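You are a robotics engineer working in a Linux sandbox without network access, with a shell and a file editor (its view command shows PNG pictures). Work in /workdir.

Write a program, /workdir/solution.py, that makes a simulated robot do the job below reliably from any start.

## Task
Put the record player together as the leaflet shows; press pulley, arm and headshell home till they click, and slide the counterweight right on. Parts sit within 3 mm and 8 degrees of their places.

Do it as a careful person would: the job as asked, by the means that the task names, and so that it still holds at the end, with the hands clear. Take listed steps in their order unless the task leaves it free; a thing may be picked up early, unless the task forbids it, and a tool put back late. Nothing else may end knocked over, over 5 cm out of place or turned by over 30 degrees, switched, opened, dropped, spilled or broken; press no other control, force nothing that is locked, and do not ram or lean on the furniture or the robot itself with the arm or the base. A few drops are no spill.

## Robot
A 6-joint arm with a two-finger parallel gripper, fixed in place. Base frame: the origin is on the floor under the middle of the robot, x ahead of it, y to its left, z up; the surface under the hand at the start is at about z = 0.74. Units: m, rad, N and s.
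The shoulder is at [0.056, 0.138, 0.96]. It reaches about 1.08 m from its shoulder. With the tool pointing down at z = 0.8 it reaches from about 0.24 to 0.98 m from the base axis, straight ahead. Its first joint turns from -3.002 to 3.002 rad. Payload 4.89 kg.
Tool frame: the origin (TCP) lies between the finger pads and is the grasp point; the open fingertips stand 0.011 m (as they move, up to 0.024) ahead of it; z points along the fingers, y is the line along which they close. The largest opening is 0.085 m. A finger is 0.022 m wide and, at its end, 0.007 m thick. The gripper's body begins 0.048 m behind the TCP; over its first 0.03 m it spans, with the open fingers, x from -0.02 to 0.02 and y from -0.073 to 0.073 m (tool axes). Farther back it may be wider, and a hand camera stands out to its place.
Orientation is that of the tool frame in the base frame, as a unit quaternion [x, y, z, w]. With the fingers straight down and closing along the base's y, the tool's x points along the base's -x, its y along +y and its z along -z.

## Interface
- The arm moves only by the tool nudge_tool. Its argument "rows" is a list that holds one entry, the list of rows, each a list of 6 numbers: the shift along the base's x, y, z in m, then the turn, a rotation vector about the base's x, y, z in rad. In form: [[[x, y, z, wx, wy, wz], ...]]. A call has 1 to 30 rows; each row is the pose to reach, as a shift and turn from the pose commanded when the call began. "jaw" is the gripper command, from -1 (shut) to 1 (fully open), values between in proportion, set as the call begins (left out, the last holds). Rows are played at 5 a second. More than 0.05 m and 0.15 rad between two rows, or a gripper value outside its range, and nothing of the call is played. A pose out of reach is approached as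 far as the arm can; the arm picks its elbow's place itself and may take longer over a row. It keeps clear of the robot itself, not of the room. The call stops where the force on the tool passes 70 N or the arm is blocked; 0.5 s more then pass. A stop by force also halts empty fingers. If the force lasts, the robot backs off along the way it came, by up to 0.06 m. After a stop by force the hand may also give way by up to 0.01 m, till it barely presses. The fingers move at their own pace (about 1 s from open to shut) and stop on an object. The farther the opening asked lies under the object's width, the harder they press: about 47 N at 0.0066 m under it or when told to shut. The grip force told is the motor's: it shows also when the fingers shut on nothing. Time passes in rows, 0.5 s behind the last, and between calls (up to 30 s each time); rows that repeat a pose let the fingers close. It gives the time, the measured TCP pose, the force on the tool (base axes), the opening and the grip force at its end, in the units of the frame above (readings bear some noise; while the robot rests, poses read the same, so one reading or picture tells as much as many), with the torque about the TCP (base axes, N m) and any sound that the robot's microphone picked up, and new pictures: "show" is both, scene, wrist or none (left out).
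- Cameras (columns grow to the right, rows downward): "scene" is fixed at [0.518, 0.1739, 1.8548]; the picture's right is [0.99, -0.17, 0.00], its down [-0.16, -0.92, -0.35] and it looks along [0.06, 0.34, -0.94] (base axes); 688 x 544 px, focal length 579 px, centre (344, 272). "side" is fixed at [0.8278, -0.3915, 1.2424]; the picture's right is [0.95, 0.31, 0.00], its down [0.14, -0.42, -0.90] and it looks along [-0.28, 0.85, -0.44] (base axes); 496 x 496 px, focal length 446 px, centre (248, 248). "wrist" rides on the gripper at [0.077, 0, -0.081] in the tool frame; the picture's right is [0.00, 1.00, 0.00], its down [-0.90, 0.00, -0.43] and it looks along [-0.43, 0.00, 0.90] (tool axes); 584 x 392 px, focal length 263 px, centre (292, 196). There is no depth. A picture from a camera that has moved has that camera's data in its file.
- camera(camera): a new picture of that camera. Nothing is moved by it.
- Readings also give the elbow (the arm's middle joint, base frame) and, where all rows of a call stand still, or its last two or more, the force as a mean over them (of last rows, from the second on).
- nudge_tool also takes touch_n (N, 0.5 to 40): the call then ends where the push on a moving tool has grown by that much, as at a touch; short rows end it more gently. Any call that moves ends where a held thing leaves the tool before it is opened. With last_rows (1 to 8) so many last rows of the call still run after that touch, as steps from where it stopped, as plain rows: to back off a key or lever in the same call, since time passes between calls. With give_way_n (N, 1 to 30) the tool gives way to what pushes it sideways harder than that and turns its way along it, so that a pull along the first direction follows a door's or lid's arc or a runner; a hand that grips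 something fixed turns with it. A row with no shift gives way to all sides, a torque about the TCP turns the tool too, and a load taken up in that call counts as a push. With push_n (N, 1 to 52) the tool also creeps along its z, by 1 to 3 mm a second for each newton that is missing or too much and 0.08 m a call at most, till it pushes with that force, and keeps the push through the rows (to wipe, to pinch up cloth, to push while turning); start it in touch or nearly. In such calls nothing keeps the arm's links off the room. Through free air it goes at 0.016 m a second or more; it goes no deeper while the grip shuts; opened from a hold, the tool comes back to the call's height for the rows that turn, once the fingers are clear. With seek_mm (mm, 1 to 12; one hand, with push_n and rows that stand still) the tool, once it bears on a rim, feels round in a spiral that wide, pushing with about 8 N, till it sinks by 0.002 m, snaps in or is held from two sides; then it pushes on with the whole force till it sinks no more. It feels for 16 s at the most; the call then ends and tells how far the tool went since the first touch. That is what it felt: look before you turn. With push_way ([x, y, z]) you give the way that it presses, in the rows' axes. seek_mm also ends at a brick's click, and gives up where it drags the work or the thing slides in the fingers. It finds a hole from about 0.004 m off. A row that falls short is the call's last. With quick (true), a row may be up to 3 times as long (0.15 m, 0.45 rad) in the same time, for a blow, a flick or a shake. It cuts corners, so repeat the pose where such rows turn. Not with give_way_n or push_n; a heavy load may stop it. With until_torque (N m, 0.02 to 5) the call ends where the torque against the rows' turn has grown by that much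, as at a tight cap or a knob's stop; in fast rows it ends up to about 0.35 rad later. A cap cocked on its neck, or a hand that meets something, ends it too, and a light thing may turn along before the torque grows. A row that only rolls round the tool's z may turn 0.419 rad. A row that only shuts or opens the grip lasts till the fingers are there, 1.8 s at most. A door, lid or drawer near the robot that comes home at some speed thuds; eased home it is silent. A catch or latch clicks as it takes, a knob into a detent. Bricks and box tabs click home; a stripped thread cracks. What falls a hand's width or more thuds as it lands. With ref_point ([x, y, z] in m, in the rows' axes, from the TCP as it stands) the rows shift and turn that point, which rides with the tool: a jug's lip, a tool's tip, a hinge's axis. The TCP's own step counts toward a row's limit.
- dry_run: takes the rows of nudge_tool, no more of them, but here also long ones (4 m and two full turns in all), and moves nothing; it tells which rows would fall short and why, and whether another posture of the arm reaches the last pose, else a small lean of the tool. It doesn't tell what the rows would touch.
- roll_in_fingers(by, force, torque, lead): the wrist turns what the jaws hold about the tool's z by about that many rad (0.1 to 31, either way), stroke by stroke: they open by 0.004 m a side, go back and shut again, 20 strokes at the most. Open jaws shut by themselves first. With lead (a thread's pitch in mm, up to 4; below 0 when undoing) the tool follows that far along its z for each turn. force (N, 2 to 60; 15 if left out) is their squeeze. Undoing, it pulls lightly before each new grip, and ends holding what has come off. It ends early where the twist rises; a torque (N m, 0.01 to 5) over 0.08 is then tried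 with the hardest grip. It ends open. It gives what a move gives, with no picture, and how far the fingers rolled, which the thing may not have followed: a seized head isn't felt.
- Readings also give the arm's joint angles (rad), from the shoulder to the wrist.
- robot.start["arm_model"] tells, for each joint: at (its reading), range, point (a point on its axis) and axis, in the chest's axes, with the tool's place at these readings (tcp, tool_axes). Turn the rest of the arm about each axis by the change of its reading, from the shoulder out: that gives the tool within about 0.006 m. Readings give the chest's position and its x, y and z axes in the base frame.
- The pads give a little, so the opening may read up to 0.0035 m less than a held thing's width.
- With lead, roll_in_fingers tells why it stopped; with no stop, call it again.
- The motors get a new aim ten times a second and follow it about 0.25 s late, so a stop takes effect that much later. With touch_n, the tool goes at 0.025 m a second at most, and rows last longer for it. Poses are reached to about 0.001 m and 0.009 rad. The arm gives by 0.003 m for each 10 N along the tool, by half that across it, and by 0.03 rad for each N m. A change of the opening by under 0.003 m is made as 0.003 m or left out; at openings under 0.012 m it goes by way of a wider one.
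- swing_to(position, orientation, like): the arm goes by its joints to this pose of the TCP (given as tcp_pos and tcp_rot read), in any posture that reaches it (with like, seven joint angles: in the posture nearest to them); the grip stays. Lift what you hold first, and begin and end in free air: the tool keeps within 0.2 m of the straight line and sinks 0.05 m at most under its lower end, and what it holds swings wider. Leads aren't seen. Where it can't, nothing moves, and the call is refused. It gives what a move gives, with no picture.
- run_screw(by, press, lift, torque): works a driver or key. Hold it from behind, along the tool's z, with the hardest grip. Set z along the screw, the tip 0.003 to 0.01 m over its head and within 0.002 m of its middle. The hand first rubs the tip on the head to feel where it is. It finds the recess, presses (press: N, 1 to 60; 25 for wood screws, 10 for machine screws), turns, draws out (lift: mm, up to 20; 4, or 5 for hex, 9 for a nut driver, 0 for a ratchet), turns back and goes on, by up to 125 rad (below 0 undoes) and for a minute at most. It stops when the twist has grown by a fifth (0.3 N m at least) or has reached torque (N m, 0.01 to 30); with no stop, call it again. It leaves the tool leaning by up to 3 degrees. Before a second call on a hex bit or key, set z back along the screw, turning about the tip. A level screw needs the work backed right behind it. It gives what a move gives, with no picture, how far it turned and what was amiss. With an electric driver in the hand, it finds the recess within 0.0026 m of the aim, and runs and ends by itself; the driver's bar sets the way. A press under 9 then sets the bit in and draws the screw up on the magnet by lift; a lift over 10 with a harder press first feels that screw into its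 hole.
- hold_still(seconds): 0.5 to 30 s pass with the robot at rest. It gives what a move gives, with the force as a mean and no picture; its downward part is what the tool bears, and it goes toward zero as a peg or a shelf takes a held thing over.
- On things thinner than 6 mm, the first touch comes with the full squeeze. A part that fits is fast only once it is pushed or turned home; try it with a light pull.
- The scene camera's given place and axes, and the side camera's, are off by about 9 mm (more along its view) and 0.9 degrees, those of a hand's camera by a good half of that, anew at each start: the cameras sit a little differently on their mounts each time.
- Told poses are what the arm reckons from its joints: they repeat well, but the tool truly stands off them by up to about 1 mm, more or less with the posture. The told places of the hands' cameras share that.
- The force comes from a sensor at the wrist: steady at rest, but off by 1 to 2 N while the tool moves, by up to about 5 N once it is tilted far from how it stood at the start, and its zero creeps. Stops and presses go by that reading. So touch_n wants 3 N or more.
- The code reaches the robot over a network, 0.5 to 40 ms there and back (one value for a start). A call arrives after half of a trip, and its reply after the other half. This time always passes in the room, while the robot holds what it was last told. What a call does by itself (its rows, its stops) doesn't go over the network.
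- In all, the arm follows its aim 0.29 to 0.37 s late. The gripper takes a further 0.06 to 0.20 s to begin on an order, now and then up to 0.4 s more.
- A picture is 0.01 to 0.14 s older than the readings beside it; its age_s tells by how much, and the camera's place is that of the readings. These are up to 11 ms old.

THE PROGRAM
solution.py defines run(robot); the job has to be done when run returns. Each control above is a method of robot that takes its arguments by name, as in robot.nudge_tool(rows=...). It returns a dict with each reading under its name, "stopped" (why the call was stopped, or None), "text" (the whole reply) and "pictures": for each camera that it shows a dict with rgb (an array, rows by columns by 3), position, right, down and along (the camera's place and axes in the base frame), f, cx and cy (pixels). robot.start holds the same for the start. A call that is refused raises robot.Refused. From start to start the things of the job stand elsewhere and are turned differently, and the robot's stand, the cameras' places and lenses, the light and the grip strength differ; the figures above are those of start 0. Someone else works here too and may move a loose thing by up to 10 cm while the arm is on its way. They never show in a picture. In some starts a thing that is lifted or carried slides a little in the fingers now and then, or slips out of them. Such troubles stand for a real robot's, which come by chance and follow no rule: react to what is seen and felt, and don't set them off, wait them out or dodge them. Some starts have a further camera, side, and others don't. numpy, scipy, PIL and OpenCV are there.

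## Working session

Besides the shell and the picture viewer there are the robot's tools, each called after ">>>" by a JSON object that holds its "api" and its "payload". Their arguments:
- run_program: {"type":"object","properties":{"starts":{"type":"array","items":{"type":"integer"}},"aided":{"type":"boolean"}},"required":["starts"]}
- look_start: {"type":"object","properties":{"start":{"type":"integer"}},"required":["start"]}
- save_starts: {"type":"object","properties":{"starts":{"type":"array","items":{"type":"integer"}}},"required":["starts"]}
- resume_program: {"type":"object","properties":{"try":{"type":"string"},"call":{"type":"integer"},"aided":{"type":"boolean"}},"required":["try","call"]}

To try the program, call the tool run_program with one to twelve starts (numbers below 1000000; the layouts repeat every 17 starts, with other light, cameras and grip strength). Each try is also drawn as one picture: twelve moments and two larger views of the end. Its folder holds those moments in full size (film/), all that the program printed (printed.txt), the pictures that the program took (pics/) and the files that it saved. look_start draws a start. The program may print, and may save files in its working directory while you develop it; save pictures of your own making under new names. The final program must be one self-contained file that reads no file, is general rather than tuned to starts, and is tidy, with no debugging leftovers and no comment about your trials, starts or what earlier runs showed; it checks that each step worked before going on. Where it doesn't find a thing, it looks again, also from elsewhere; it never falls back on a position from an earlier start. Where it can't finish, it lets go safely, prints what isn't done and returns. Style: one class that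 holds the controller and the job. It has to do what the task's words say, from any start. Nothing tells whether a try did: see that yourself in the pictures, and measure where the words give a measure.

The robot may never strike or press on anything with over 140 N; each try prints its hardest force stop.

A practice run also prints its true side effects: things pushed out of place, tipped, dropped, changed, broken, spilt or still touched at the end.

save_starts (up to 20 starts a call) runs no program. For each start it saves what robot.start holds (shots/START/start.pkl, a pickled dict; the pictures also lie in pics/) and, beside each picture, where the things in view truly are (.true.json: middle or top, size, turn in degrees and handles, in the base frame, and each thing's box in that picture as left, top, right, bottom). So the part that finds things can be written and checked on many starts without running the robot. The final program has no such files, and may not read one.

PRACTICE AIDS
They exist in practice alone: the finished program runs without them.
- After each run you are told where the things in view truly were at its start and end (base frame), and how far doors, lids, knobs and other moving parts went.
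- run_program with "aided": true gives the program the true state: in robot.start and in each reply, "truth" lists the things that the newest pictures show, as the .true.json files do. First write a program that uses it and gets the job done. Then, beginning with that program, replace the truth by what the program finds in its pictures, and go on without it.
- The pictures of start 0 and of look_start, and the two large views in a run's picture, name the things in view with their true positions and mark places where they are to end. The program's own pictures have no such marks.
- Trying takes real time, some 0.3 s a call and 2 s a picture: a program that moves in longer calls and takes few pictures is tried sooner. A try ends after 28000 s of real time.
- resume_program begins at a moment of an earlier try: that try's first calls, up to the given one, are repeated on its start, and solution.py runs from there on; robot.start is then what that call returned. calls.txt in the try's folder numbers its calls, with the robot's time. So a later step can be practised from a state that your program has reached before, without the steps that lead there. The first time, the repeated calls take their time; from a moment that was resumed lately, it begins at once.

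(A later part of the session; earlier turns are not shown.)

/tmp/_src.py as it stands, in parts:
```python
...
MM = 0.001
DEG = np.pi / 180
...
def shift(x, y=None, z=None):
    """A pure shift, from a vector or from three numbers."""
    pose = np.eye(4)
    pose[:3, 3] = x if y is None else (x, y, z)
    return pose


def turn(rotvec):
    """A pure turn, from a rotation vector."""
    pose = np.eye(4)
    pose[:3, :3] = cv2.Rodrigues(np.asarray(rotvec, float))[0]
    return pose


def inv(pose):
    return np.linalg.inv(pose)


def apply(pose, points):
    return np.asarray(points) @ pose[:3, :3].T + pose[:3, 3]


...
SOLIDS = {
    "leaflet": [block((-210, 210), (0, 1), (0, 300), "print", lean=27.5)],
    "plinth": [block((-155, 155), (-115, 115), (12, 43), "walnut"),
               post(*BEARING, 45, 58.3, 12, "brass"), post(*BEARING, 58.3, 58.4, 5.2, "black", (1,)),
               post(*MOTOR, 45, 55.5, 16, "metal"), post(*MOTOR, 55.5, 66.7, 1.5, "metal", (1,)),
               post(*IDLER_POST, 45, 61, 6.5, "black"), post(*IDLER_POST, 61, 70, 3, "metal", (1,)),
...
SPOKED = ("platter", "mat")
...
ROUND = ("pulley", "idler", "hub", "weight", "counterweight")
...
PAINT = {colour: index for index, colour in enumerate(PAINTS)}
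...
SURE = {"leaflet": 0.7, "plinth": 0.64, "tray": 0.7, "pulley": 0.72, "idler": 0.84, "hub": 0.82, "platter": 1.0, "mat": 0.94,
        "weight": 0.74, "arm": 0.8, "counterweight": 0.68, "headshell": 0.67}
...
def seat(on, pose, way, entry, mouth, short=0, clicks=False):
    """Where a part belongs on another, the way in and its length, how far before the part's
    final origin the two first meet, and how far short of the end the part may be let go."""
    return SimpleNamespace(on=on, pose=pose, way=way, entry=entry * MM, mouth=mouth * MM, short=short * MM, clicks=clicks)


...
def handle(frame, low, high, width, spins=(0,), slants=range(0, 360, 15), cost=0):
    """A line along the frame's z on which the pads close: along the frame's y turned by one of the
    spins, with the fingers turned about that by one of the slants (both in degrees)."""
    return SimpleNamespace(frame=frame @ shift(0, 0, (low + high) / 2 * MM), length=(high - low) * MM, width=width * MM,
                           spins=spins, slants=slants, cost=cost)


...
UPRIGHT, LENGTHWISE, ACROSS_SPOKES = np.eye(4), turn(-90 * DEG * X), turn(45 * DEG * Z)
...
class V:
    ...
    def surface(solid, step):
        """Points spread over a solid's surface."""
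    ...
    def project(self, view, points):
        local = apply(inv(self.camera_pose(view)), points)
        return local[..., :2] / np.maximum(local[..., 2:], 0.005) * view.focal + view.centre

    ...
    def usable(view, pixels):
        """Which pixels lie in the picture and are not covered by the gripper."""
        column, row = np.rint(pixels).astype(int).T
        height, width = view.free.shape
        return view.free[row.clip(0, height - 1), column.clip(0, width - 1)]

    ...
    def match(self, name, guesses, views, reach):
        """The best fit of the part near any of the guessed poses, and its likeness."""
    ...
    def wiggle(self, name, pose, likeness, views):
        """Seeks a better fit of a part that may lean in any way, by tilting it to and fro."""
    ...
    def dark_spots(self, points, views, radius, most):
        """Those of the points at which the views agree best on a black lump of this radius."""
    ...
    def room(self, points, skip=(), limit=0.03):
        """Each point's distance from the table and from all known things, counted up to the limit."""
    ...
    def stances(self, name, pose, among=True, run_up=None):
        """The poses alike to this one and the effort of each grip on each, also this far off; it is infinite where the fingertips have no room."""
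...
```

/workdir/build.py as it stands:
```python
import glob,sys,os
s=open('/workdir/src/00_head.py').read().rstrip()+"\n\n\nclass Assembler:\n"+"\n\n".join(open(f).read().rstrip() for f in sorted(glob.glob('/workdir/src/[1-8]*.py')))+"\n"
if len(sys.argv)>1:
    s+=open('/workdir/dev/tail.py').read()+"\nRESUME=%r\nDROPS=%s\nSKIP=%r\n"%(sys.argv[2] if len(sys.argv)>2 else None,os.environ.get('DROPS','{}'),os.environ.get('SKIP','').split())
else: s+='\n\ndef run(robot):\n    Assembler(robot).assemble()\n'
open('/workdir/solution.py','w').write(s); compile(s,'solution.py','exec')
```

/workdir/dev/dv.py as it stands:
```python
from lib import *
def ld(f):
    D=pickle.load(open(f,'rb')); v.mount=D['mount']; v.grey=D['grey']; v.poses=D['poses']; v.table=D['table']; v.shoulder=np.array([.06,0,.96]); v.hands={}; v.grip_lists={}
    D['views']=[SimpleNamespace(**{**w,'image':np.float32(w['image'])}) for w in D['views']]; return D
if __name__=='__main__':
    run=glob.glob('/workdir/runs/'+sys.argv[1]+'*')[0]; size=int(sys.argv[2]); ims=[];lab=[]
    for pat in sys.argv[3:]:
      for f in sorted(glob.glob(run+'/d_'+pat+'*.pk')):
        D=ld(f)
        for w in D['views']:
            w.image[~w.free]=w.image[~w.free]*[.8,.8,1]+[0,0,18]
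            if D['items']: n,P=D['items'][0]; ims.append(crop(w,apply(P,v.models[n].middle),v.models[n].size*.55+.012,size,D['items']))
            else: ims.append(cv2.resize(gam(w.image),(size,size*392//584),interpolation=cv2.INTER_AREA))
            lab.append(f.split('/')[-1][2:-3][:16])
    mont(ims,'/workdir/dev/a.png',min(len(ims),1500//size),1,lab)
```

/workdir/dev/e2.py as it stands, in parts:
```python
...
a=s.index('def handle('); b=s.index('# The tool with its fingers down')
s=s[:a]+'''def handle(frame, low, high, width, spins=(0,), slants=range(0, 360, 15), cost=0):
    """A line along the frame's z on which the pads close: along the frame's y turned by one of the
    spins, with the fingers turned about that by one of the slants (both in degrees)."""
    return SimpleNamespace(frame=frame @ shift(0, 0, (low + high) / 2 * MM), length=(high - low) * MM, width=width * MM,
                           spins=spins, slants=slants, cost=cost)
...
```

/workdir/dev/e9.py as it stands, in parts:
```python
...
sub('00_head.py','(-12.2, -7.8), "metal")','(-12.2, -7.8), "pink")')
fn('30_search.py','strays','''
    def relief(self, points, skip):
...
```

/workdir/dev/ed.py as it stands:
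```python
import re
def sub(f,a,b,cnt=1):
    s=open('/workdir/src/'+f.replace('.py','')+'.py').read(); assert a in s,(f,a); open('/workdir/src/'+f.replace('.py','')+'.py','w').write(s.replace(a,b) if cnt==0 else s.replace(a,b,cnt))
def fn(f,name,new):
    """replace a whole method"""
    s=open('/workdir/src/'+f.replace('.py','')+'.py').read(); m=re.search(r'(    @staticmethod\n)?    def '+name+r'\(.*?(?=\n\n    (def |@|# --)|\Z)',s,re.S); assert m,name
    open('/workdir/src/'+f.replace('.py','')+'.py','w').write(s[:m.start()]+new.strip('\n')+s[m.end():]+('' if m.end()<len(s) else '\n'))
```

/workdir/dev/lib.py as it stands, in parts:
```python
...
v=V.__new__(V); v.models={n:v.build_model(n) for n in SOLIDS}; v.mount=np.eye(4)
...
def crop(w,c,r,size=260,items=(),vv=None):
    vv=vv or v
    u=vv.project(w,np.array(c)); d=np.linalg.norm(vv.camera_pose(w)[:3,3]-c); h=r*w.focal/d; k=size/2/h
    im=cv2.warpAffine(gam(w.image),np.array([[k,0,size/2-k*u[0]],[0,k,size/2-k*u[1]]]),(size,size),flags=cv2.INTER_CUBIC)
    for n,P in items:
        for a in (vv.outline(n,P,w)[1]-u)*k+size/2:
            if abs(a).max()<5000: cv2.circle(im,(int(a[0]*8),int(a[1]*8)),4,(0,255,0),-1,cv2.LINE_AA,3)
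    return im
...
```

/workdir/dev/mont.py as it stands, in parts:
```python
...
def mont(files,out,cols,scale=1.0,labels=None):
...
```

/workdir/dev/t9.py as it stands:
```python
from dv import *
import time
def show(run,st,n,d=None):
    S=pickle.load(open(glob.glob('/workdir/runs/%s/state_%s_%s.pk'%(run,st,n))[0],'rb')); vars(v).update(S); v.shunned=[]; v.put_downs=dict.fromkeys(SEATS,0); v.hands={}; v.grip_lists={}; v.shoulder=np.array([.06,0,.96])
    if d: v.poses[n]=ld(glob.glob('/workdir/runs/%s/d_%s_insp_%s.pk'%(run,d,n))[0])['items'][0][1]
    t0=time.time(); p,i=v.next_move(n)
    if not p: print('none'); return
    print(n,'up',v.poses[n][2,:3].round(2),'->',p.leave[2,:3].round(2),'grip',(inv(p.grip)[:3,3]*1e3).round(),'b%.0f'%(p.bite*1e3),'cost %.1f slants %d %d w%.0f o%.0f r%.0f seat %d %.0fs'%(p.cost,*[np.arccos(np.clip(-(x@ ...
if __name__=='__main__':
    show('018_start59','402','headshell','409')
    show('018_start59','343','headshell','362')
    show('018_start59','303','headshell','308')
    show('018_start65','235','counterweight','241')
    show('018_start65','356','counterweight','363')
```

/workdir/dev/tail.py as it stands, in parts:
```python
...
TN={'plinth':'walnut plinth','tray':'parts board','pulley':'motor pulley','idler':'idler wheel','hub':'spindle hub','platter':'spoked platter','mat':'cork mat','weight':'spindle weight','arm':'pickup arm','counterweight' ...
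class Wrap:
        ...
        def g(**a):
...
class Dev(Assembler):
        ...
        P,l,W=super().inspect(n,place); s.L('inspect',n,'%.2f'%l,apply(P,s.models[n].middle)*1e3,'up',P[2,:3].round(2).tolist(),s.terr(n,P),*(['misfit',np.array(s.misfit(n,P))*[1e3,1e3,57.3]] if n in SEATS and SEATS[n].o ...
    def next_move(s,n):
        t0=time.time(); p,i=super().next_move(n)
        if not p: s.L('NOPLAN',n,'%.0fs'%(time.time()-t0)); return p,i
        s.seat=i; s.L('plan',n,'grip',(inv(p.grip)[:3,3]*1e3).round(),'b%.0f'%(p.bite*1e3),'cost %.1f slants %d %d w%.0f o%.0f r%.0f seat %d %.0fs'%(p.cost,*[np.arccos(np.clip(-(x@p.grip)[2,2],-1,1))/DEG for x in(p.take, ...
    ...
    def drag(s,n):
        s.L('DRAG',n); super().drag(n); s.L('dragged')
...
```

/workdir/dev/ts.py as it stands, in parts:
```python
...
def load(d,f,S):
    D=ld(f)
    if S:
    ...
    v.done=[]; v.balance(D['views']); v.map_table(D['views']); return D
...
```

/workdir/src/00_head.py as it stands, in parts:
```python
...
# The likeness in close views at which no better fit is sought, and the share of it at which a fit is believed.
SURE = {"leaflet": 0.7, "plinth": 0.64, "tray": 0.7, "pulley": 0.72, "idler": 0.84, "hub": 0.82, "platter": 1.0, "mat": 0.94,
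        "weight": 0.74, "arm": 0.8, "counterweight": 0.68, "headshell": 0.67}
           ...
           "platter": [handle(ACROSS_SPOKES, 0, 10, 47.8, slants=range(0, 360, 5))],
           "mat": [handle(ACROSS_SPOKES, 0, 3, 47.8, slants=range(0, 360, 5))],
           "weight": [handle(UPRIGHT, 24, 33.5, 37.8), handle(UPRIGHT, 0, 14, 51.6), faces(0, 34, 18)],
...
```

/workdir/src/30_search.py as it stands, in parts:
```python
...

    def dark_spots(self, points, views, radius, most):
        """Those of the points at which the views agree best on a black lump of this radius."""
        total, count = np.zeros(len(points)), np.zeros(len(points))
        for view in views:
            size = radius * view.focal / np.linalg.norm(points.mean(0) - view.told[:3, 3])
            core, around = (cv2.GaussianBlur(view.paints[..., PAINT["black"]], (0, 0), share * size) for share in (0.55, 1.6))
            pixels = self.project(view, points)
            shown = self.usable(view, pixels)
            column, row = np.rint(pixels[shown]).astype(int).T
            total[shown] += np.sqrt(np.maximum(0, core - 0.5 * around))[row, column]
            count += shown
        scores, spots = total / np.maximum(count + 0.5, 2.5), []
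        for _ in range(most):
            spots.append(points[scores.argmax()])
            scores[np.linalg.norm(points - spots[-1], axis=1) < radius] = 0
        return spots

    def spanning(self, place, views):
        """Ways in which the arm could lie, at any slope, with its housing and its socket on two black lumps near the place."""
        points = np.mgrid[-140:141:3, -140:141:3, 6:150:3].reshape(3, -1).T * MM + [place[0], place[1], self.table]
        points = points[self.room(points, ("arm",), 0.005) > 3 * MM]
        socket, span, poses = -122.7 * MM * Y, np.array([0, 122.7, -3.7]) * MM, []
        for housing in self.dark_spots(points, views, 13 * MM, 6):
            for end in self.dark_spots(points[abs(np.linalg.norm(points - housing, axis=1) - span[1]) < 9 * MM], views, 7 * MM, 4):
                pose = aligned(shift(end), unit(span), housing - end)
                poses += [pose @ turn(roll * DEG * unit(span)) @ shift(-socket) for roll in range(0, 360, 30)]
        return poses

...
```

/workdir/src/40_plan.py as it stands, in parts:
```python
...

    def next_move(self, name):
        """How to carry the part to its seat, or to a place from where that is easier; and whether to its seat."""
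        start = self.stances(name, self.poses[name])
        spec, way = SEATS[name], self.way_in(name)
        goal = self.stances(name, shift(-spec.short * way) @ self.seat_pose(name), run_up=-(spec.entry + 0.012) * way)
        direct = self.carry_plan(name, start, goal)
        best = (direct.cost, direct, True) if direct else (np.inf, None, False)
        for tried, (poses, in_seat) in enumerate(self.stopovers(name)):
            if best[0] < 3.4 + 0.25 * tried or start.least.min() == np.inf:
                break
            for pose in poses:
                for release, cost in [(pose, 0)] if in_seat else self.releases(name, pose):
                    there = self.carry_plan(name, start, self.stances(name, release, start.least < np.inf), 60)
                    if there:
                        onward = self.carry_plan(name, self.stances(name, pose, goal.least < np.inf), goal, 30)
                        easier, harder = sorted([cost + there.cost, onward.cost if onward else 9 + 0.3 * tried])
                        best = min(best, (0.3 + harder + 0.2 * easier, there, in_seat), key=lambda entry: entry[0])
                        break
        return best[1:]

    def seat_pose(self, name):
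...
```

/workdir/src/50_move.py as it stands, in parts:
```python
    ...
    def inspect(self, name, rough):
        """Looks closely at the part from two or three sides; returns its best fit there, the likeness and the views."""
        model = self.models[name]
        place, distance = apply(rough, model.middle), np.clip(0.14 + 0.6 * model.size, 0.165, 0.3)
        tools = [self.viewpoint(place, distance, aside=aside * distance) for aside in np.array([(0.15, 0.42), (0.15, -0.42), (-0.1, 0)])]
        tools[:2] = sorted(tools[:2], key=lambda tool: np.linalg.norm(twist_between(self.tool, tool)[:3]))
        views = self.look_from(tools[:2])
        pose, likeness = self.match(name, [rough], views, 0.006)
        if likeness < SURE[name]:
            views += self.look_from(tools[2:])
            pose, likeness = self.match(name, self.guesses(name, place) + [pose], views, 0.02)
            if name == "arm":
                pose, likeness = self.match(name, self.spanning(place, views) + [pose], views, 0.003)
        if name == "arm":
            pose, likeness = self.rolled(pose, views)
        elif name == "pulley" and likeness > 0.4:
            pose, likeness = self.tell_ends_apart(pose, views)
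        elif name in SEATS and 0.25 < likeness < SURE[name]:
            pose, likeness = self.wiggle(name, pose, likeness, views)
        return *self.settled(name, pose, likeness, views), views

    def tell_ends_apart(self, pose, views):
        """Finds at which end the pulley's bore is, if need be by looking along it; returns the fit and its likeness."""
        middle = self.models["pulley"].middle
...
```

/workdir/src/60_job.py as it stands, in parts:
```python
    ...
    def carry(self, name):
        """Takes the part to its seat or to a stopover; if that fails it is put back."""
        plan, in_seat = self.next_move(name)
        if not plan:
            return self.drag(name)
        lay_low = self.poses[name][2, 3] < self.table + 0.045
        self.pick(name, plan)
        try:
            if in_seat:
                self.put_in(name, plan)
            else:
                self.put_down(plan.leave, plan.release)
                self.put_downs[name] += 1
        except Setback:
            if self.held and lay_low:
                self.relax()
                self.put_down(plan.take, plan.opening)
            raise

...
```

```bash
cd /workdir/dev; export OMP_NUM_THREADS=1 OPENBLAS_NUM_THREADS=1; cat > t10.py <<'E'
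from dv import *
ims=[];lab=[]
for run,pat in (('020_start91','368_insp_mat'),('020_start93','595_insp_mat'),('020_start88','469_insp_weight')):
    D=ld(glob.glob('/workdir/runs/%s/d_%s*'%(run,pat))[0]); n,P=D['items'][0]
    for w in D['views'][:2]:
        ims.append(crop(w,apply(P,v.models[n].middle),v.models[n].size*.55+.012,400,D['items'] if n=='mat' else [])); lab.append(run[-2:]+n)
mont(ims,'/workdir/dev/a.png',3,1,lab)
E
python3 t10.py; grep -E "plan|SETBACK|inspect|TESTDROP|NOPLAN|DRAG|dragged" ../runs/020_start93/log.txt | sed 's/  */ /g' | cut -c1-150 | awk '/TESTDROP mat/{c++} c>=1' | head -24
```

```text
#513 t1084 TESTDROP mat [494.5 641.5 920.7]
#516 t1088 SETBACK the mat slipped out of the fingers
#524 t1102 inspect mat 0.43 [492.1 596.7 822. ] up [0.0, -0.0, 1.0] truth d[ -5.9 -33.3 -3. ] tilt 1 misfit [-3.5 0.5 0.2]
#536 t1135 inspect mat 1.05 [497.6 629.8 824.7] up [0.0, -0.0, 1.0] truth d[-0.4 -0.2 -0.3] tilt 1
#536 t1135 NOPLAN mat 3s
#536 t1135 DRAG mat
#541 t1172 dragged
#546 t1180 inspect mat 1.06 [498.2 641.3 824.1] up [0.0, -0.0, 1.0] truth d[ 0.2 -0.7 -0.9] tilt 1
#546 t1180 NOPLAN mat 3s
#546 t1180 DRAG mat
#551 t1219 dragged
#556 t1228 inspect mat 1.04 [516.1 630.8 824.5] up [-0.0, -0.0, 1.0] truth d[ 0.1 -0.2 -0.5] tilt 1
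#556 t1228 NOPLAN mat 2s
#556 t1228 DRAG mat
#561 t1261 dragged
#566 t1270 inspect mat 1.05 [498.3 620.6 825.1] up [0.0, -0.0, 1.0] truth d[ 0.3 -0.4 0.1] tilt 1
#566 t1270 plan mat grip [ 0. 0. 23.] b2 cost 2.2 slants 0 0 w48 o64 r64 seat 1 3s
#578 t1293 TESTDROP mat [452. 633.8 880. ]
#581 t1298 SETBACK the mat slipped out of the fingers
#589 t1309 inspect mat 1.03 [448. 630. 822.9] up [0.0, -0.0, 1.0] truth d[ 0. -0. -1.1] tilt 2
#589 t1309 NOPLAN mat 2s
#589 t1309 DRAG mat
#589 t1309 SETBACK there is no way to grip the mat
#595 t1323 inspect mat 1.04 [448. 629.6 823.7] up [0.0, -0.0, 1.0] truth d[-0. -0.4 -0.3] tilt 2
```

View /workdir/dev/a.png

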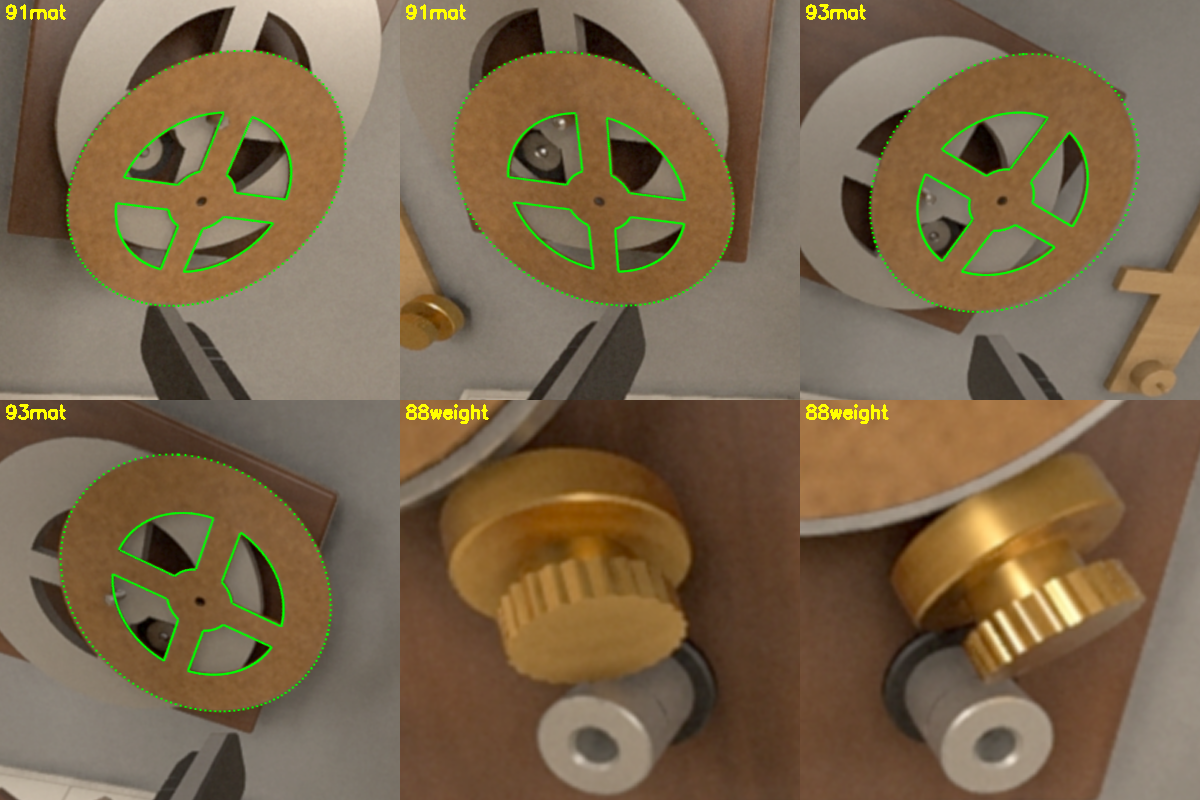

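```bash
cd /workdir/dev; cat > e8.py <<'E'
from ed import *
sub('00_head','''           "mat": [handle(ACROSS_SPOKES, 0, 3, 47.8, slants=range(0, 360, 5))],''',
'''           "mat": [handle(ACROSS_SPOKES, 0, 3, 47.8, slants=range(0, 360, 5)),
                   handle(shift(0.04 * X), 0, 3, 18.2, slants=range(0, 360, 5), cost=0.8)],''')
fn('30_search','dark_spots','''    def lumps(self, points, views, colour, radius, most):
        """Those of the points at which the views agree best on a lump of this colour and radius."""
        total, count = np.zeros(len(points)), np.zeros(len(points))
        for view in views:
            size = radius * view.focal / np.linalg.norm(points.mean(0) - view.told[:3, 3])
            core, around = (cv2.GaussianBlur(view.paints[..., PAINT[colour]], (0, 0), share * size) for share in (0.55, 1.6))
            pixels = self.project(view, points)
            shown = self.usable(view, pixels)
            column, row = np.rint(pixels[shown]).astype(int).T
            total[shown] += np.sqrt(np.maximum(0, core - 0.5 * around))[row, column]
            count += shown
        scores, spots = total / np.maximum(count + 0.5, 2.5), []
        for _ in range(most):
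            spots.append(points[scores.argmax()])
            scores[np.linalg.norm(points - spots[-1], axis=1) < radius] = 0
        return spots

    def airspace(self, name, place, reach):
        """Points above the table round the place that lie in no other thing."""
        points = np.mgrid[-reach:reach:3 * MM, -reach:reach:3 * MM, 6 * MM:0.15:3 * MM].reshape(3, -1).T + [*place[:2], self.table]
        return points[self.room(points, (name,), 0.005) > 3 * MM]

    def tumbled(self, name, place, views):
        """Ways in which the part could be caught, at any lean, where its colour shows near the place."""
        colour = max(SOLIDS[name], key=lambda solid: np.prod(solid.high - solid.low)).colour
        body = np.vstack([self.surface(solid, 3 * MM) for solid in SOLIDS[name] if solid.colour == colour])
        spot = self.lumps(self.airspace(name, place, 0.03), views, colour, 1.2 * np.linalg.norm(body.std(0)), 1)[0]
        turns = Rotation.random(300 if name in ROUND else 900, random_state=self.chance).as_rotvec()
        poses = [shift(spot) @ turn(rotvec) @ shift(-body.mean(0)) for rotvec in turns]
        return [pose for pose in poses if abs(self.room(apply(pose, self.models[name].skin[::3]), (name,)).min()) < 8 * MM]
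''')
sub('30_search','''        points = np.mgrid[-140:141:3, -140:141:3, 6:150:3].reshape(3, -1).T * MM + [place[0], place[1], self.table]
        points = points[self.room(points, ("arm",), 0.005) > 3 * MM]
''','''        points = self.airspace("arm", place, 0.14)
''')
sub('30_search','self.dark_spots(points, views, 13 * MM, 6)','self.lumps(points, views, "black", 13 * MM, 6)')
sub('30_search','''self.dark_spots(points[abs(np.linalg.norm(points - housing, axis=1) - span[1]) < 9 * MM], views, 7 * MM, 4)''','''self.lumps(points[abs(np.linalg.norm(points - housing, axis=1) - span[1]) < 9 * MM], views, "black", 7 * MM, 4)''')
sub('50_move','''            pose, likeness = self.wiggle(name, pose, likeness, views)
''','''            pose, likeness = self.wiggle(name, pose, likeness, views)
            if name not in SPOKED and likeness < SURE[name]:
                guesses = self.tumbled(name, apply(pose, model.middle), views)
                pose, likeness = self.wiggle(name, *self.match(name, guesses + [pose], views, 0.006), views)
''')
sub('60_job','''        plan, in_seat = self.next_move(name)
        if not plan:
            return self.drag(name)
''','''        plan, in_seat = self.next_move(name)
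        if not plan:
            # The fingertips may feel for what the part lies on, so they need less room beneath them.
            self.poses[name] = shift(1.5 * MM * Z) @ self.poses[name]
            plan, in_seat = self.next_move(name)
        if not plan:
            return self.drag(name)
''')
E
python3 e8.py; cat > t11.py <<'E'
from dv import *
v.chance=np.random.default_rng(0)
for pat in sys.argv[1:]:
  for f in sorted(glob.glob('/workdir/runs/'+pat)):
    D=ld(f); n,P=D['items'][0]; W=D['views']
    st=sorted(g for g in glob.glob(os.path.dirname(f)+'/state_*') if g.split('state_')[1][:3]<=f.split('/d_')[1][:3])[-1]; v.done=pickle.load(open(st,'rb'))['done']
    l0=v.likeness(n,P,W)[0]
    if not .25<l0<SURE[n]: continue
    t0=time.time(); G=v.tumbled(n,apply(P,v.models[n].middle),W); Q,l=v.match(n,G+[P],W,.006); l1=l; Q,l=v.wiggle(n,Q,l,W)
    t=D['truth'][TN[n]]
    print(f.split('/')[-1],len(G),'%.2f %.2f %.2f'%(l0,l1,l),'d',(apply(Q,v.models[n].middle)-t['centre'])*1e3,'tilt %.0f'%(np.arccos(Q[2,2])/DEG),t['tilt'],'room %.1f'%(v.room(apply(Q,v.models[n].skin),(n,)).min()*1e3),'%.0fs'%(time.time()-t0),flush=True)
E
export OMP_NUM_THREADS=1 OPENBLAS_NUM_THREADS=1; nproc; (python3 t11.py '020_start88/d_[45]*insp_weight*' > /tmp/a.txt &  python3 t11.py '018_start64/d_[67]*insp_headshell*' > /tmp/b.txt; wait); cat /tmp/a.txt /tmp/b.txt
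```

```text
1
d_469_insp_weight.pk 300 0.47 0.71 0.71 d [0.18 1.15 0.01] tilt 50 50 room 0.2 3s
d_475_insp_weight.pk 1 0.26 0.26 0.26 d [ -7.23 240.66 -61.13] tilt 8 50 room -8.6 1s
d_507_insp_weight.pk 300 0.47 0.75 0.75 d [-0.05  1.35 -0.  ] tilt 50 50 room 0.4 3s
d_521_insp_weight.pk 2 0.33 0.33 0.33 d [218.48 267.46 -60.11] tilt 20 50 room -9.5 1s
d_557_insp_weight.pk 300 0.48 0.71 0.71 d [0.   1.31 0.1 ] tilt 50 50 room 0.6 3s
d_563_insp_weight.pk 3 0.28 0.29 0.29 d [ -7.69 241.69 -60.9 ] tilt 8 50 room -8.7 1s
d_591_insp_weight.pk 300 0.44 0.73 0.73 d [-0.09  1.22  0.23] tilt 50 50 room 0.6 3s
d_597_insp_weight.pk 3 0.26 0.26 0.26 d [ -7.64 240.54 -60.28] tilt 7 50 room -9.2 1s
d_617_insp_headshell.pk 15 0.34 0.32 0.34 d [  56.7  -379.31   41.8 ] tilt 35 90 room -12.9 3s
d_623_insp_headshell.pk 636 0.33 0.30 0.32 d [  22.41 -100.39   28.25] tilt 27 90 room -0.0 5s
d_635_insp_headshell.pk 0 0.38 0.37 0.37 d [ 93.19 -63.33  27.7 ] tilt 45 90 room -1.3 1s
d_675_insp_headshell.pk 0 0.27 0.24 0.24 d [304.76 -80.78  26.93] tilt 39 90 room 1.9 1s
d_713_insp_headshell.pk 0 0.39 0.39 0.39 d [ 91.72 -61.08  28.88] tilt 44 90 room -2.7 1s
d_719_insp_headshell.pk 258 0.32 0.35 0.35 d [ 586.91 -136.42   -1.06] tilt 131 90 room -6.7 2s
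d_731_insp_headshell.pk 17 0.35 0.39 0.39 d [  67.38 -373.5    39.46] tilt 36 90 room -6.2 2s
d_773_insp_headshell.pk 82 0.40 0.41 0.41 d [  75.82 -378.29   36.53] tilt 30 90 room 0.4 3s
d_779_insp_headshell.pk 725 0.34 0.31 0.35 d [ 24.87 -98.73  11.69] tilt 18 90 room -1.5 5s
d_785_insp_headshell.pk 0 0.38 0.38 0.38 d [ 94.99 -63.84  25.57] tilt 42 90 room -0.5 1s
d_791_insp_headshell.pk 21 0.35 0.35 0.35 d [  68.98 -378.27   41.25] tilt 41 90 room -5.6 2s
```

```bash
cd /workdir/dev; cat > t12.py <<'E'
from t9 import *
import t9
def plan(n):
    t0=time.time(); p,i=v.next_move(n)
    if not p: print(n,'none','%.0fs'%(time.time()-t0)); return
    print(n,'up',v.poses[n][2,:3].round(2),'->',p.leave[2,:3].round(2),'grip',(inv(p.grip)[:3,3]*1e3).round(),'b%.0f'%(p.bite*1e3),'cost %.1f slants %d %d w%.0f o%.0f r%.0f seat %d %.0fs'%(p.cost,*[np.arccos(np.clip(-(x@p.grip)[2,2],-1,1))/DEG for x in(p.take,p.leave)],p.width*1e3,p.opening*1e3,p.release*1e3,i,time.time()-t0)); return p
def load(f):
    f=glob.glob('/workdir/runs/'+f+'*')[0]
    st=sorted(g for g in glob.glob(os.path.dirname(f)+'/state_*') if g.split('state_')[1][:3]<=f.split('/d_')[1][:3])[-1]; vars(v).update(pickle.load(open(st,'rb'))); v.shunned=[]; v.chance=np.random.default_rng(0)
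    D=ld(f); n,P=D['items'][0]; v.poses[n]=P; return n,P,D['views']
if __name__=='__main__':
    n,P,W=load('020_start88/d_469_insp'); v.poses[n]=v.match(n,v.tumbled(n,apply(P,v.models[n].middle),W),W,.006)[0]; plan(n)
    for f in ('020_start91/d_368_insp','020_start93/d_536_insp','020_start93/d_546_insp','020_start93/d_589_insp','020_start93/d_615_insp'):
        n,P,W=load(f)
        if not plan(n): v.poses[n]=shift(1.5*MM*Z)@P; plan(n)
E
export OMP_NUM_THREADS=1 OPENBLAS_NUM_THREADS=1; python3 t12.py; for s in 87 89 92; do grep -E "plan (mat|platter)|inspect (mat|platter)|DRAG" ../runs/020_start$s/log.txt | sed 's/  */ /g' | cut -c1-120 | grep -A1 "inspect" | grep -v "^--" | cut -d' ' -f3- | sed 's/truth.*tilt/tilt/' | paste - - | cut -c1-190; done
```

```text
inspect platter 1.17 [572.6 368.2 774.9] up [-0.0, -0.0, 1.0] tilt 0	plan platter grip [ 0. 0. 19.] b13 cost 0.3 slants 0 0 w48 o64 r64 seat 1 6s
inspect platter 1.15 [573.5 254.9 774.4] up [0.03, -0.31, 0.95] tilt 18	plan platter grip [ 0. 0. 19.] b13 cost 0.7 slants 18 0 w48 o64 r64 seat 1 4s
inspect platter 1.15 [535.5 87.4 845.4] up [0.18, -0.01, 0.98] tilt 11	plan platter grip [ 0. 0. 19.] b13 cost 0.5 slants 10 0 w48 o64 r64 seat 1 6s
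inspect platter 1.16 [535. 5.4 819.1] up [-0.0, -0.0, 1.0] tilt 0 misfit [-0.6 0.9 0.1]	inspect mat 1.08 [787.3 346.3 771.7] up [-0.0, -0.0, 1.0] tilt 0
plan mat grip [ 0. 0. 20.] b5 cost 0.5 slants 0 0 w48 o64 r64 seat 1 4s	inspect mat 1.09 [755.4 252.9 756.9] up [-0.02, 0.16, 0.99] tilt 10
plan mat grip [ 0. 0. 20.] b5 cost 0.6 slants 9 0 w48 o64 r64 seat 1 3s	inspect mat 1.04 [743.2 220. 742.1] up [-0.0, 0.0, 1.0] tilt 0
plan mat grip [ 0. 0. 23.] b2 cost 2.1 slants 0 0 w48 o64 r64 seat 1 2s	inspect mat 1.11 [534.7 5.2 826. ] up [-0.0, -0.0, 1.0] tilt 0 misfit [-0.2 0.9 0.2]
inspect platter 1.17 [547.5 199.5 774.8] up [-0.0, -0.0, 1.0] tilt 0	plan platter grip [ 0. 0. 19.] b13 cost 0.3 slants 0 0 w48 o64 r64 seat 1 3s
inspect platter 0.39 [658.3 37.9 785.1] up [0.25, 0.36, 0.9] tilt 17	inspect platter 1.16 [636.4 77.2 782.4] up [0.0, -0.3, 0.95] tilt 17
plan platter grip [ 0. 0. 22.] b10 cost 0.8 slants 17 0 w48 o64 r64 seat 1 2s	inspect platter 1.16 [634.6 83.6 780.8] up [0.28, -0.0, 0.96] tilt 16
plan platter grip [ 0. 0. 20.] b12 cost 0.6 slants 16 0 w48 o64 r64 seat 1 6s	inspect platter 0.38 [663.2 16. 776.7] up [0.25, 0.48, 0.84] tilt 19
inspect platter 1.16 [638.3 69.1 784.7] up [0.01, -0.32, 0.95] tilt 19	plan platter grip [ 0. 0. 22.] b10 cost 0.8 slants 18 0 w48 o64 r64 seat 1 3s
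inspect platter 1.17 [626.8 -75.2 818.9] up [0.0, -0.0, 1.0] tilt 0 misfit [-0.4 0.5 0	inspect mat 1.08 [761.5 229.3 771.3] up [-0.0, -0.0, 1.0] tilt 0
plan mat grip [ 0. 0. 20.] b5 cost 0.5 slants 0 0 w48 o64 r64 seat 1 3s	inspect mat 0.15 [696.8 -17.4 786.8] up [0.0, -0.0, 1.0] tilt 29
inspect mat 0.62 [627.3 -74.9 822.3] up [0.0, 0.0, 1.0] tilt 29 misfit [-3.5 0.3 0	inspect mat 1.02 [755.1 29.9 785.2] up [-0.47, -0.14, 0.87] tilt 29
plan mat grip [ 3. 0. 18.] b6 cost 1.1 slants 21 10 w48 o64 r64 seat 1 7s	inspect mat 0.23 [700.9 5.5 797.1] up [-0.22, -0.26, 0.94] tilt 18
inspect mat 0.61 [626.8 -75.2 822.4] up [0.0, 0.0, 1.0] tilt 18 misfit [-3.5 0.4 0	inspect mat 1.05 [772.5 33. 769.7] up [-0.15, 0.28, 0.95] tilt 18
plan mat grip [ 3. 0. 18.] b6 cost 0.8 slants 9 10 w48 o64 r64 seat 1 4s	inspect mat 1.10 [627.2 -75. 825.2] up [0.0, 0.0, 1.0] tilt 0 misfit [-0.6 0.2 0.2]
inspect platter 1.12 [242. 487.6 775. ] up [-0.0, -0.0, 1.0] tilt 0	plan platter grip [ 0. 0. 19.] b13 cost 0.3 slants 0 0 w48 o64 r64 seat 1 3s
inspect platter 1.13 [403.3 463.8 777.5] up [0.16, -0.15, 0.97] tilt 13	inspect mat 1.00 [403.3 626.3 784.8] up [0.22, 0.42, 0.88] tilt 28
plan platter grip [ 0. 0. 19.] b13 cost 0.4 slants 12 0 w48 o64 r64 seat 1 4s	inspect platter 1.13 [418.2 458.6 779.5] up [-0.16, -0.19, 0.97] tilt 14
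plan platter grip [ 0. 0. 19.] b13 cost 0.5 slants 14 0 w48 o64 r64 seat 1 5s	inspect platter 1.15 [531.4 342.5 819.1] up [-0.0, -0.0, 1.0] tilt 0 misfit [-0.2 0.6 0
inspect mat 0.92 [408. 628.4 779.8] up [-0.33, -0.28, 0.9] tilt 25	plan mat grip [ 3. 0. 18.] b6 cost 0.9 slants 11 14 w48 o64 r64 seat 1 6s
inspect mat 1.06 [458.6 561.7 762.5] up [-0.08, 0.22, 0.97] tilt 14	plan mat grip [ 0. 0. 20.] b5 cost 0.8 slants 13 0 w48 o64 r64 seat 1 4s
inspect mat 0.16 [531.4 456.8 771. ] up [0.0, 0.0, 1.0] tilt 19	inspect mat 0.61 [531.1 342.6 822.4] up [0.0, 0.0, 1.0] tilt 19 misfit [-3.5 0.3 0.
inspect mat 1.02 [525.6 532.3 770.5] up [-0.28, -0.18, 0.94] tilt 19	plan mat grip [ 3. 0. 18.] b6 cost 0.8 slants 9 9 w48 o64 r64 seat 1 6s
inspect mat 1.09 [531.1 342.7 825.6] up [-0.0, -0.0, 1.0] tilt 0 misfit [-0.3 0.5 0.4]	Traceback (most recent call last):
  File "/workdir/dev/t12.py", line 12, in <module>
    n,P,W=load('020_start88/d_469_insp'); v.poses[n]=v.match(n,v.tumbled(n,apply(P,v.models[n].middle),W),W,.006)[0]; plan(n)
                                                               ~~~~~~~~~^^^^^^^^^^^^^^^^^^^^^^^^^^^^^^^^^
  File "/tmp/_src.py", line 800, in tumbled
    spot = self.lumps(self.airspace(name, place, 0.03), views, colour, 1.2 * np.linalg.norm(body.std(0)), 1)[0]
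           ~~~~~~~~~~^^^^^^^^^^^^^^^^^^^^^^^^^^^^^^^^^^^^^^^^^^^^^^^^^^^^^^^^^^^^^^^^^^^^^^^^^^^^^^^^^^^^^^^
  File "/tmp/_src.py", line 779, in lumps
    core, around = (cv2.GaussianBlur(view.paints[..., PAINT[colour]], (0, 0), share * size) for share in (0.55, 1.6))
    ^^^^^^^^^^^^
  File "/tmp/_src.py", line 779, in <genexpr>
    core, around = (cv2.GaussianBlur(view.paints[..., PAINT[colour]], (0, 0), share * size) for share in (0.55, 1.6))
                                     ^^^^^^^^^^^
AttributeError: 'types.SimpleNamespace' object has no attribute 'paints'
```

```bash
cd /workdir/dev; sed -i 's/"mat": 0.94,/"mat": 1.0,/' ../src/00_head.py; sed -i "s/v.poses\[n\]=P; return/v.poses[n]=P; [v.interpret(w) for w in D['views']]; return/" t12.py; export OMP_NUM_THREADS=1 OPENBLAS_NUM_THREADS=1; python3 t12.py
```

```text
weight up [-0.76  0.03  0.64] -> [-0.  0.  1.] grip [ 7.  0. 43.] b13 cost 1.2 slants 37 14 w38 o54 r54 seat 1 8s
mat none 5s
mat none 4s
mat none 5s
mat up [ 0. -0.  1.] -> [0. 0. 1.] grip [ 0.  0. 23.] b2 cost 2.0 slants 0 0 w48 o64 r64 seat 1 4s
mat none 4s
mat up [ 0. -0.  1.] -> [0. 0. 1.] grip [ 0.  0. 23.] b2 cost 2.1 slants 0 0 w48 o64 r64 seat 1 4s
mat none 5s
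mat none 4s
mat none 5s
mat none 4s
```

```bash
cd /workdir/dev; cat > e9.py <<'E'
from ed import *
sub('60_job','''        plan, in_seat = self.next_move(name)
        if not plan:
            # The fingertips may feel for what the part lies on, so they need less room beneath them.
            self.poses[name] = shift(1.5 * MM * Z) @ self.poses[name]
            plan, in_seat = self.next_move(name)
        if not plan:
            return self.drag(name)
''','''        plan, in_seat = self.next_move(name)
        if not plan:
            # The fingertips can feel for what the part lies on, so they may be planned a little into it.
            sunk = max(0, -self.room(apply(self.poses[name], self.models[name].skin), (name,)).min())
            plan, in_seat = self.next_move(name, min(sunk, 4 * MM) + 1.5 * MM)
        if not plan:
            return self.drag(name)
''')
sub('40_plan','''    def next_move(self, name):
        """How to carry the part to its seat, or to a place from where that is easier; and whether to its seat."""
        start = self.stances(name, self.poses[name])
''','''    def next_move(self, name, rise=0):
        """How to carry the part, planned as if it lay this much higher, to its seat or to a stopover; and whether to its seat."""
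        start = self.stances(name, shift(rise * Z) @ self.poses[name])
''')
sub('40_plan','''        return best[1:]
''','''        if best[1]:
            best[1].take = shift(-rise * Z) @ best[1].take
        return best[1:]
''')
E
python3 e9.py; sed -i 's/def next_move(s,n):/def next_move(s,n,*a):/; s/p,i=super().next_move(n)/p,i=super().next_move(n,*a)/' tail.py; sed -i 's/^def plan(n):/def plan(n,*a):/; s/p,i=v.next_move(n)$/p,i=v.next_move(n,*a)/; s/if not plan(n): v.poses.*/sunk=-v.room(apply(P,v.models[n].skin),(n,)).min(); print(sunk); plan(n,min(max(sunk,0),.004)+.0015)/' t12.py; export OMP_NUM_THREADS=1 OPENBLAS_NUM_THREADS=1; python3 t12.py
```

```text
weight up [-0.76  0.03  0.64] -> [-0.  0.  1.] grip [ 7.  0. 43.] b13 cost 1.2 slants 37 14 w38 o54 r54 seat 1 9s
0.004898703233919268
mat up [-0.05 -0.03  1.  ] -> [ 0. -0.  1.] grip [ 0.  0. 21.] b4 cost 1.4 slants 3 0 w48 o64 r64 seat 1 5s
0.00034995441535167447
mat up [ 0. -0.  1.] -> [0. 0. 1.] grip [ 0.  0. 21.] b4 cost 1.3 slants 0 0 w48 o64 r64 seat 1 5s
0.0009401978335077301
mat up [ 0. -0.  1.] -> [0. 0. 1.] grip [ 0.  0. 21.] b4 cost 1.3 slants 0 0 w48 o64 r64 seat 1 5s
0.002165963186920963
mat up [ 0. -0.  1.] -> [0. 0. 1.] grip [ 0.  0. 21.] b4 cost 1.3 slants 0 0 w48 o64 r64 seat 1 5s
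0.00206468740284437
mat up [ 0. -0.  1.] -> [0. 0. 1.] grip [ 0.  0. 21.] b4 cost 1.3 slants 0 0 w48 o64 r64 seat 1 5s
```

```bash
cd /workdir; SKIP="pulley idler arm counterweight headshell" DROPS="{'mat':4,'weight':4}" python3 build.py dev; tail -3 solution.py
```

```text
RESUME=None
DROPS={'mat':4,'weight':4}
SKIP=['pulley', 'idler', 'arm', 'counterweight', 'headshell']
```

>>> {"api": "run_program", "payload": {"starts": [94,95,96,105,108], "aided": true}}

```text
start 94: the program ran to its end; ended at 896 s after 434 calls; force stops 0; side effects: none; picture: runs/021_start94/film.png
truly, at the start (base frame, m): walnut plinth middle [0.524, 0.473, 0.793], turned -48.0 degrees; spoked platter middle [0.219, 0.653, 0.775], turned -38.0 degrees; cork mat middle [0.353, 0.822, 0.771], turned -38.0 degrees; spindle hub middle [0.819, 0.495, 0.767], turned -2.0 degrees; idler wheel middle [0.674, 0.302, 0.763], turned -44.0 degrees; spindle weight middle [0.787, 0.416, 0.767], turned -44.0 degrees; counterweight middle [0.835, 0.362, 0.766], turned -44.0 degrees; motor pulley middle [0.487, 0.177, 0.747], turned -25.0 degrees; pickup arm middle [0.863, 0.22, 0.758], turned -56.0 degrees; headshell middle [0.731, 0.244, 0.759], turned -44.0 degrees
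truly, at the end (base frame, m): walnut plinth middle [0.524, 0.473, 0.793], turned -48.0 degrees; spoked platter middle [0.497, 0.503, 0.819], turned -138.0 degrees; cork mat middle [0.497, 0.503, 0.825], turned -138.0 degrees; spindle hub middle [0.497, 0.502, 0.813], turned 9.0 degrees; idler wheel middle [0.674, 0.302, 0.763], turned -44.0 degrees; spindle weight middle [0.497, 0.502, 0.844], turned -113.0 degrees; counterweight middle [0.836, 0.361, 0.766], turned -44.0 degrees; motor pulley middle [0.487, 0.177, 0.747], turned -25.0 degrees; pickup arm middle [0.864, 0.219, 0.758], turned -56.0 degrees; headshell middle [0.732, 0.244, 0.759], turned -44.0 degrees
Setback: the mat slipped out of the fingers.
Setback: the mat slipped out of the fingers.
Setback: the mat slipped out of the fingers.
Setback: the mat slipped out of the fingers.
Setback: the weight slipped out of the fingers.
Setback: the weight slipped out of the fingers.
Setback: the weight slipped out of the fingers.
Setback: the weight slipped out of the fingers.
Not in place: pulley, idler, arm, counterweight, headshell.

start 95: the program ran to its end; ended at 1046 s after 439 calls; force stops 0; side effects: none; picture: runs/021_start95/film.png
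truly, at the start (base frame, m): walnut plinth middle [0.463, 0.424, 0.793], turned -132.0 degrees; spoked platter middle [0.217, 0.606, 0.775], turned -29.0 degrees; cork mat middle [0.321, 0.796, 0.771], turned -29.0 degrees; spindle hub middle [0.641, 0.058, 0.777], turned -169.0 degrees; idler wheel middle [0.595, 0.184, 0.763], turned -35.0 degrees; spindle weight middle [0.729, 0.492, 0.757], turned 57.0 degrees; counterweight middle [0.745, 0.268, 0.766], turned -35.0 degrees; motor pulley middle [0.512, 0.159, 0.747], turned 55.0 degrees; pickup arm middle [0.774, 0.232, 0.76], turned 56.0 degrees; headshell middle [0.661, 0.136, 0.759], turned -35.0 degrees; peg stand middle [0.269, 0.701, 0.76], turned -29.0 degrees
truly, at the end (base frame, m): walnut plinth middle [0.463, 0.424, 0.793], turned -132.0 degrees; spoked platter middle [0.489, 0.454, 0.819], turned -40.0 degrees; cork mat middle [0.489, 0.454, 0.825], turned -130.0 degrees; spindle hub middle [0.489, 0.454, 0.813], turned -120.0 degrees; idler wheel middle [0.595, 0.184, 0.763], turned -35.0 degrees; spindle weight middle [0.489, 0.454, 0.844], turned -48.0 degrees; counterweight middle [0.745, 0.268, 0.766], turned -35.0 degrees; motor pulley middle [0.512, 0.159, 0.747], turned 55.0 degrees; pickup arm middle [0.774, 0.232, 0.76], turned 56.0 degrees; headshell middle [0.661, 0.136, 0.759], turned -35.0 degrees; parts board middle [0.688, 0.186, 0.762], turned -35.0 degrees
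Setback: the mat slipped out of the fingers.
Setback: the mat slipped out of the fingers.
Setback: the mat slipped out of the fingers.
Setback: the mat slipped out of the fingers.
Setback: the mat slipped out of the fingers.
Setback: the weight slipped out of the fingers.
Setback: the weight slipped out of the fingers.
Setback: the weight slipped out of the fingers.
Setback: the weight slipped out of the fingers.
Not in place: pulley, idler, arm, counterweight, headshell.

start 96: the program ran to its end; ended at 894 s after 407 calls; force stops 0; side effects: none; picture: runs/021_start96/film.png
truly, at the start (base frame, m): walnut plinth middle [0.626, -0.136, 0.793], turned 7.0 degrees; spoked platter middle [0.523, 0.255, 0.775], turned -101.0 degrees; cork mat middle [0.735, 0.213, 0.771], turned -101.0 degrees; spindle hub middle [0.432, -0.306, 0.767], turned -179.0 degrees; idler wheel middle [0.614, -0.368, 0.763], turned -92.0 degrees; spindle weight middle [0.723, -0.385, 0.767], turned -106.0 degrees; counterweight middle [0.766, -0.447, 0.766], turned -92.0 degrees; motor pulley middle [0.482, -0.31, 0.747], turned 21.0 degrees; pickup arm middle [0.721, -0.624, 0.754], turned -48.0 degrees; headshell middle [0.609, -0.449, 0.759], turned -92.0 degrees
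truly, at the end (base frame, m): walnut plinth middle [0.626, -0.136, 0.793], turned 7.0 degrees; spoked platter middle [0.586, -0.141, 0.819], turned -173.0 degrees; cork mat middle [0.586, -0.141, 0.825], turned 7.0 degrees; spindle hub middle [0.586, -0.141, 0.813], turned 162.0 degrees; idler wheel middle [0.613, -0.368, 0.763], turned -92.0 degrees; spindle weight middle [0.586, -0.141, 0.844], turned -75.0 degrees; counterweight middle [0.766, -0.447, 0.766], turned -92.0 degrees; motor pulley middle [0.482, -0.31, 0.747], turned 21.0 degrees; pickup arm middle [0.721, -0.624, 0.754], turned -48.0 degrees; headshell middle [0.609, -0.449, 0.759], turned -92.0 degrees; peg stand middle [0.629, 0.234, 0.76], turned -101.0 degrees
Setback: the hub is not where it was.
Setback: the mat slipped out of the fingers.
Setback: the mat slipped out of the fingers.
Setback: the mat slipped out of the fingers.
Setback: the fingers met something on their way to the mat.
Setback: the mat slipped out of the fingers.
Setback: the weight slipped out of the fingers.
Setback: the weight slipped out of the fingers.
Setback: the weight slipped out of the fingers.
Setback: the weight slipped out of the fingers.
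Not in place: pulley, idler, arm, counterweight, headshell.

start 105: the program ran to its end; ended at 763 s after 382 calls; force stops 0; side effects: none; picture: runs/021_start105/film.png
truly, at the start (base frame, m): walnut plinth middle [0.584, -0.01, 0.793], turned 6.0 degrees; spoked platter middle [0.643, 0.294, 0.775], turned -84.0 degrees; cork mat middle [0.858, 0.318, 0.771], turned -84.0 degrees; spindle hub middle [0.842, -0.388, 0.767], turned 158.0 degrees; idler wheel middle [0.591, -0.286, 0.763], turned -97.0 degrees; spindle weight middle [0.716, -0.202, 0.757], turned 44.0 degrees; counterweight middle [0.736, -0.378, 0.766], turned -97.0 degrees; motor pulley middle [0.536, -0.25, 0.757], turned 7.0 degrees; pickup arm middle [0.663, -0.46, 0.758], turned -87.0 degrees; headshell middle [0.579, -0.367, 0.759], turned -97.0 degrees; peg stand middle [0.751, 0.306, 0.76], turned -84.0 degrees
truly, at the end (base frame, m): walnut plinth middle [0.584, -0.01, 0.793], turned 6.0 degrees; spoked platter middle [0.544, -0.014, 0.819], turned -175.0 degrees; cork mat middle [0.544, -0.014, 0.825], turned -174.0 degrees; spindle hub middle [0.544, -0.014, 0.813], turned 164.0 degrees; idler wheel middle [0.591, -0.286, 0.763], turned -97.0 degrees; spindle weight middle [0.544, -0.014, 0.844], turned -150.0 degrees; counterweight middle [0.736, -0.379, 0.766], turned -97.0 degrees; motor pulley middle [0.537, -0.25, 0.757], turned 7.0 degrees; pickup arm middle [0.663, -0.461, 0.758], turned -87.0 degrees; headshell middle [0.579, -0.367, 0.759], turned -97.0 degrees
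Setback: the mat slipped out of the fingers.
Setback: the mat slipped out of the fingers.
Setback: the mat slipped out of the fingers.
Setback: the mat slipped out of the fingers.
Setback: the weight slipped out of the fingers.
Setback: the weight slipped out of the fingers.
Setback: the weight slipped out of the fingers.
Setback: the weight slipped out of the fingers.
Not in place: pulley, idler, arm, counterweight, headshell.

start 108: the program ran to its end; ended at 1003 s after 418 calls; force stops 0; side effects: none; picture: runs/021_start108/film.png
truly, at the start (base frame, m): walnut plinth middle [0.512, 0.015, 0.793], turned 174.0 degrees; spoked platter middle [0.516, 0.343, 0.775], turned -84.0 degrees; cork mat middle [0.731, 0.365, 0.771], turned -84.0 degrees; spindle hub middle [0.913, -0.287, 0.767], turned 147.0 degrees; idler wheel middle [0.584, -0.25, 0.763], turned -90.0 degrees; spindle weight middle [0.769, -0.216, 0.767], turned -4.0 degrees; counterweight middle [0.738, -0.326, 0.766], turned -90.0 degrees; motor pulley middle [0.463, -0.139, 0.747], turned 177.0 degrees; pickup arm middle [0.707, -0.434, 0.758], turned -33.0 degrees; headshell middle [0.581, -0.332, 0.759], turned -90.0 degrees; parts board middle [0.638, -0.325, 0.762], turned -90.0 degrees
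truly, at the end (base frame, m): walnut plinth middle [0.512, 0.015, 0.793], turned 174.0 degrees; spoked platter middle [0.552, 0.012, 0.819], turned 174.0 degrees; cork mat middle [0.6, 0.01, 0.833], turned -176.0 degrees; spindle hub middle [0.552, 0.011, 0.813], turned -174.0 degrees; idler wheel middle [0.584, -0.25, 0.763], turned -90.0 degrees; spindle weight middle [0.769, -0.216, 0.767], turned -4.0 degrees; counterweight middle [0.738, -0.326, 0.766], turned -90.0 degrees; motor pulley middle [0.463, -0.139, 0.747], turned 177.0 degrees; pickup arm middle [0.707, -0.434, 0.758], turned -33.0 degrees; headshell middle [0.581, -0.332, 0.759], turned -90.0 degrees
Setback: the mat slipped out of the fingers.
Setback: the mat slipped out of the fingers.
Setback: the mat is not to be seen.
Setback: the mat is not to be seen.
Setback: the mat is not to be seen.
Not in place: pulley, idler, mat, weight, arm, counterweight, headshell.
```

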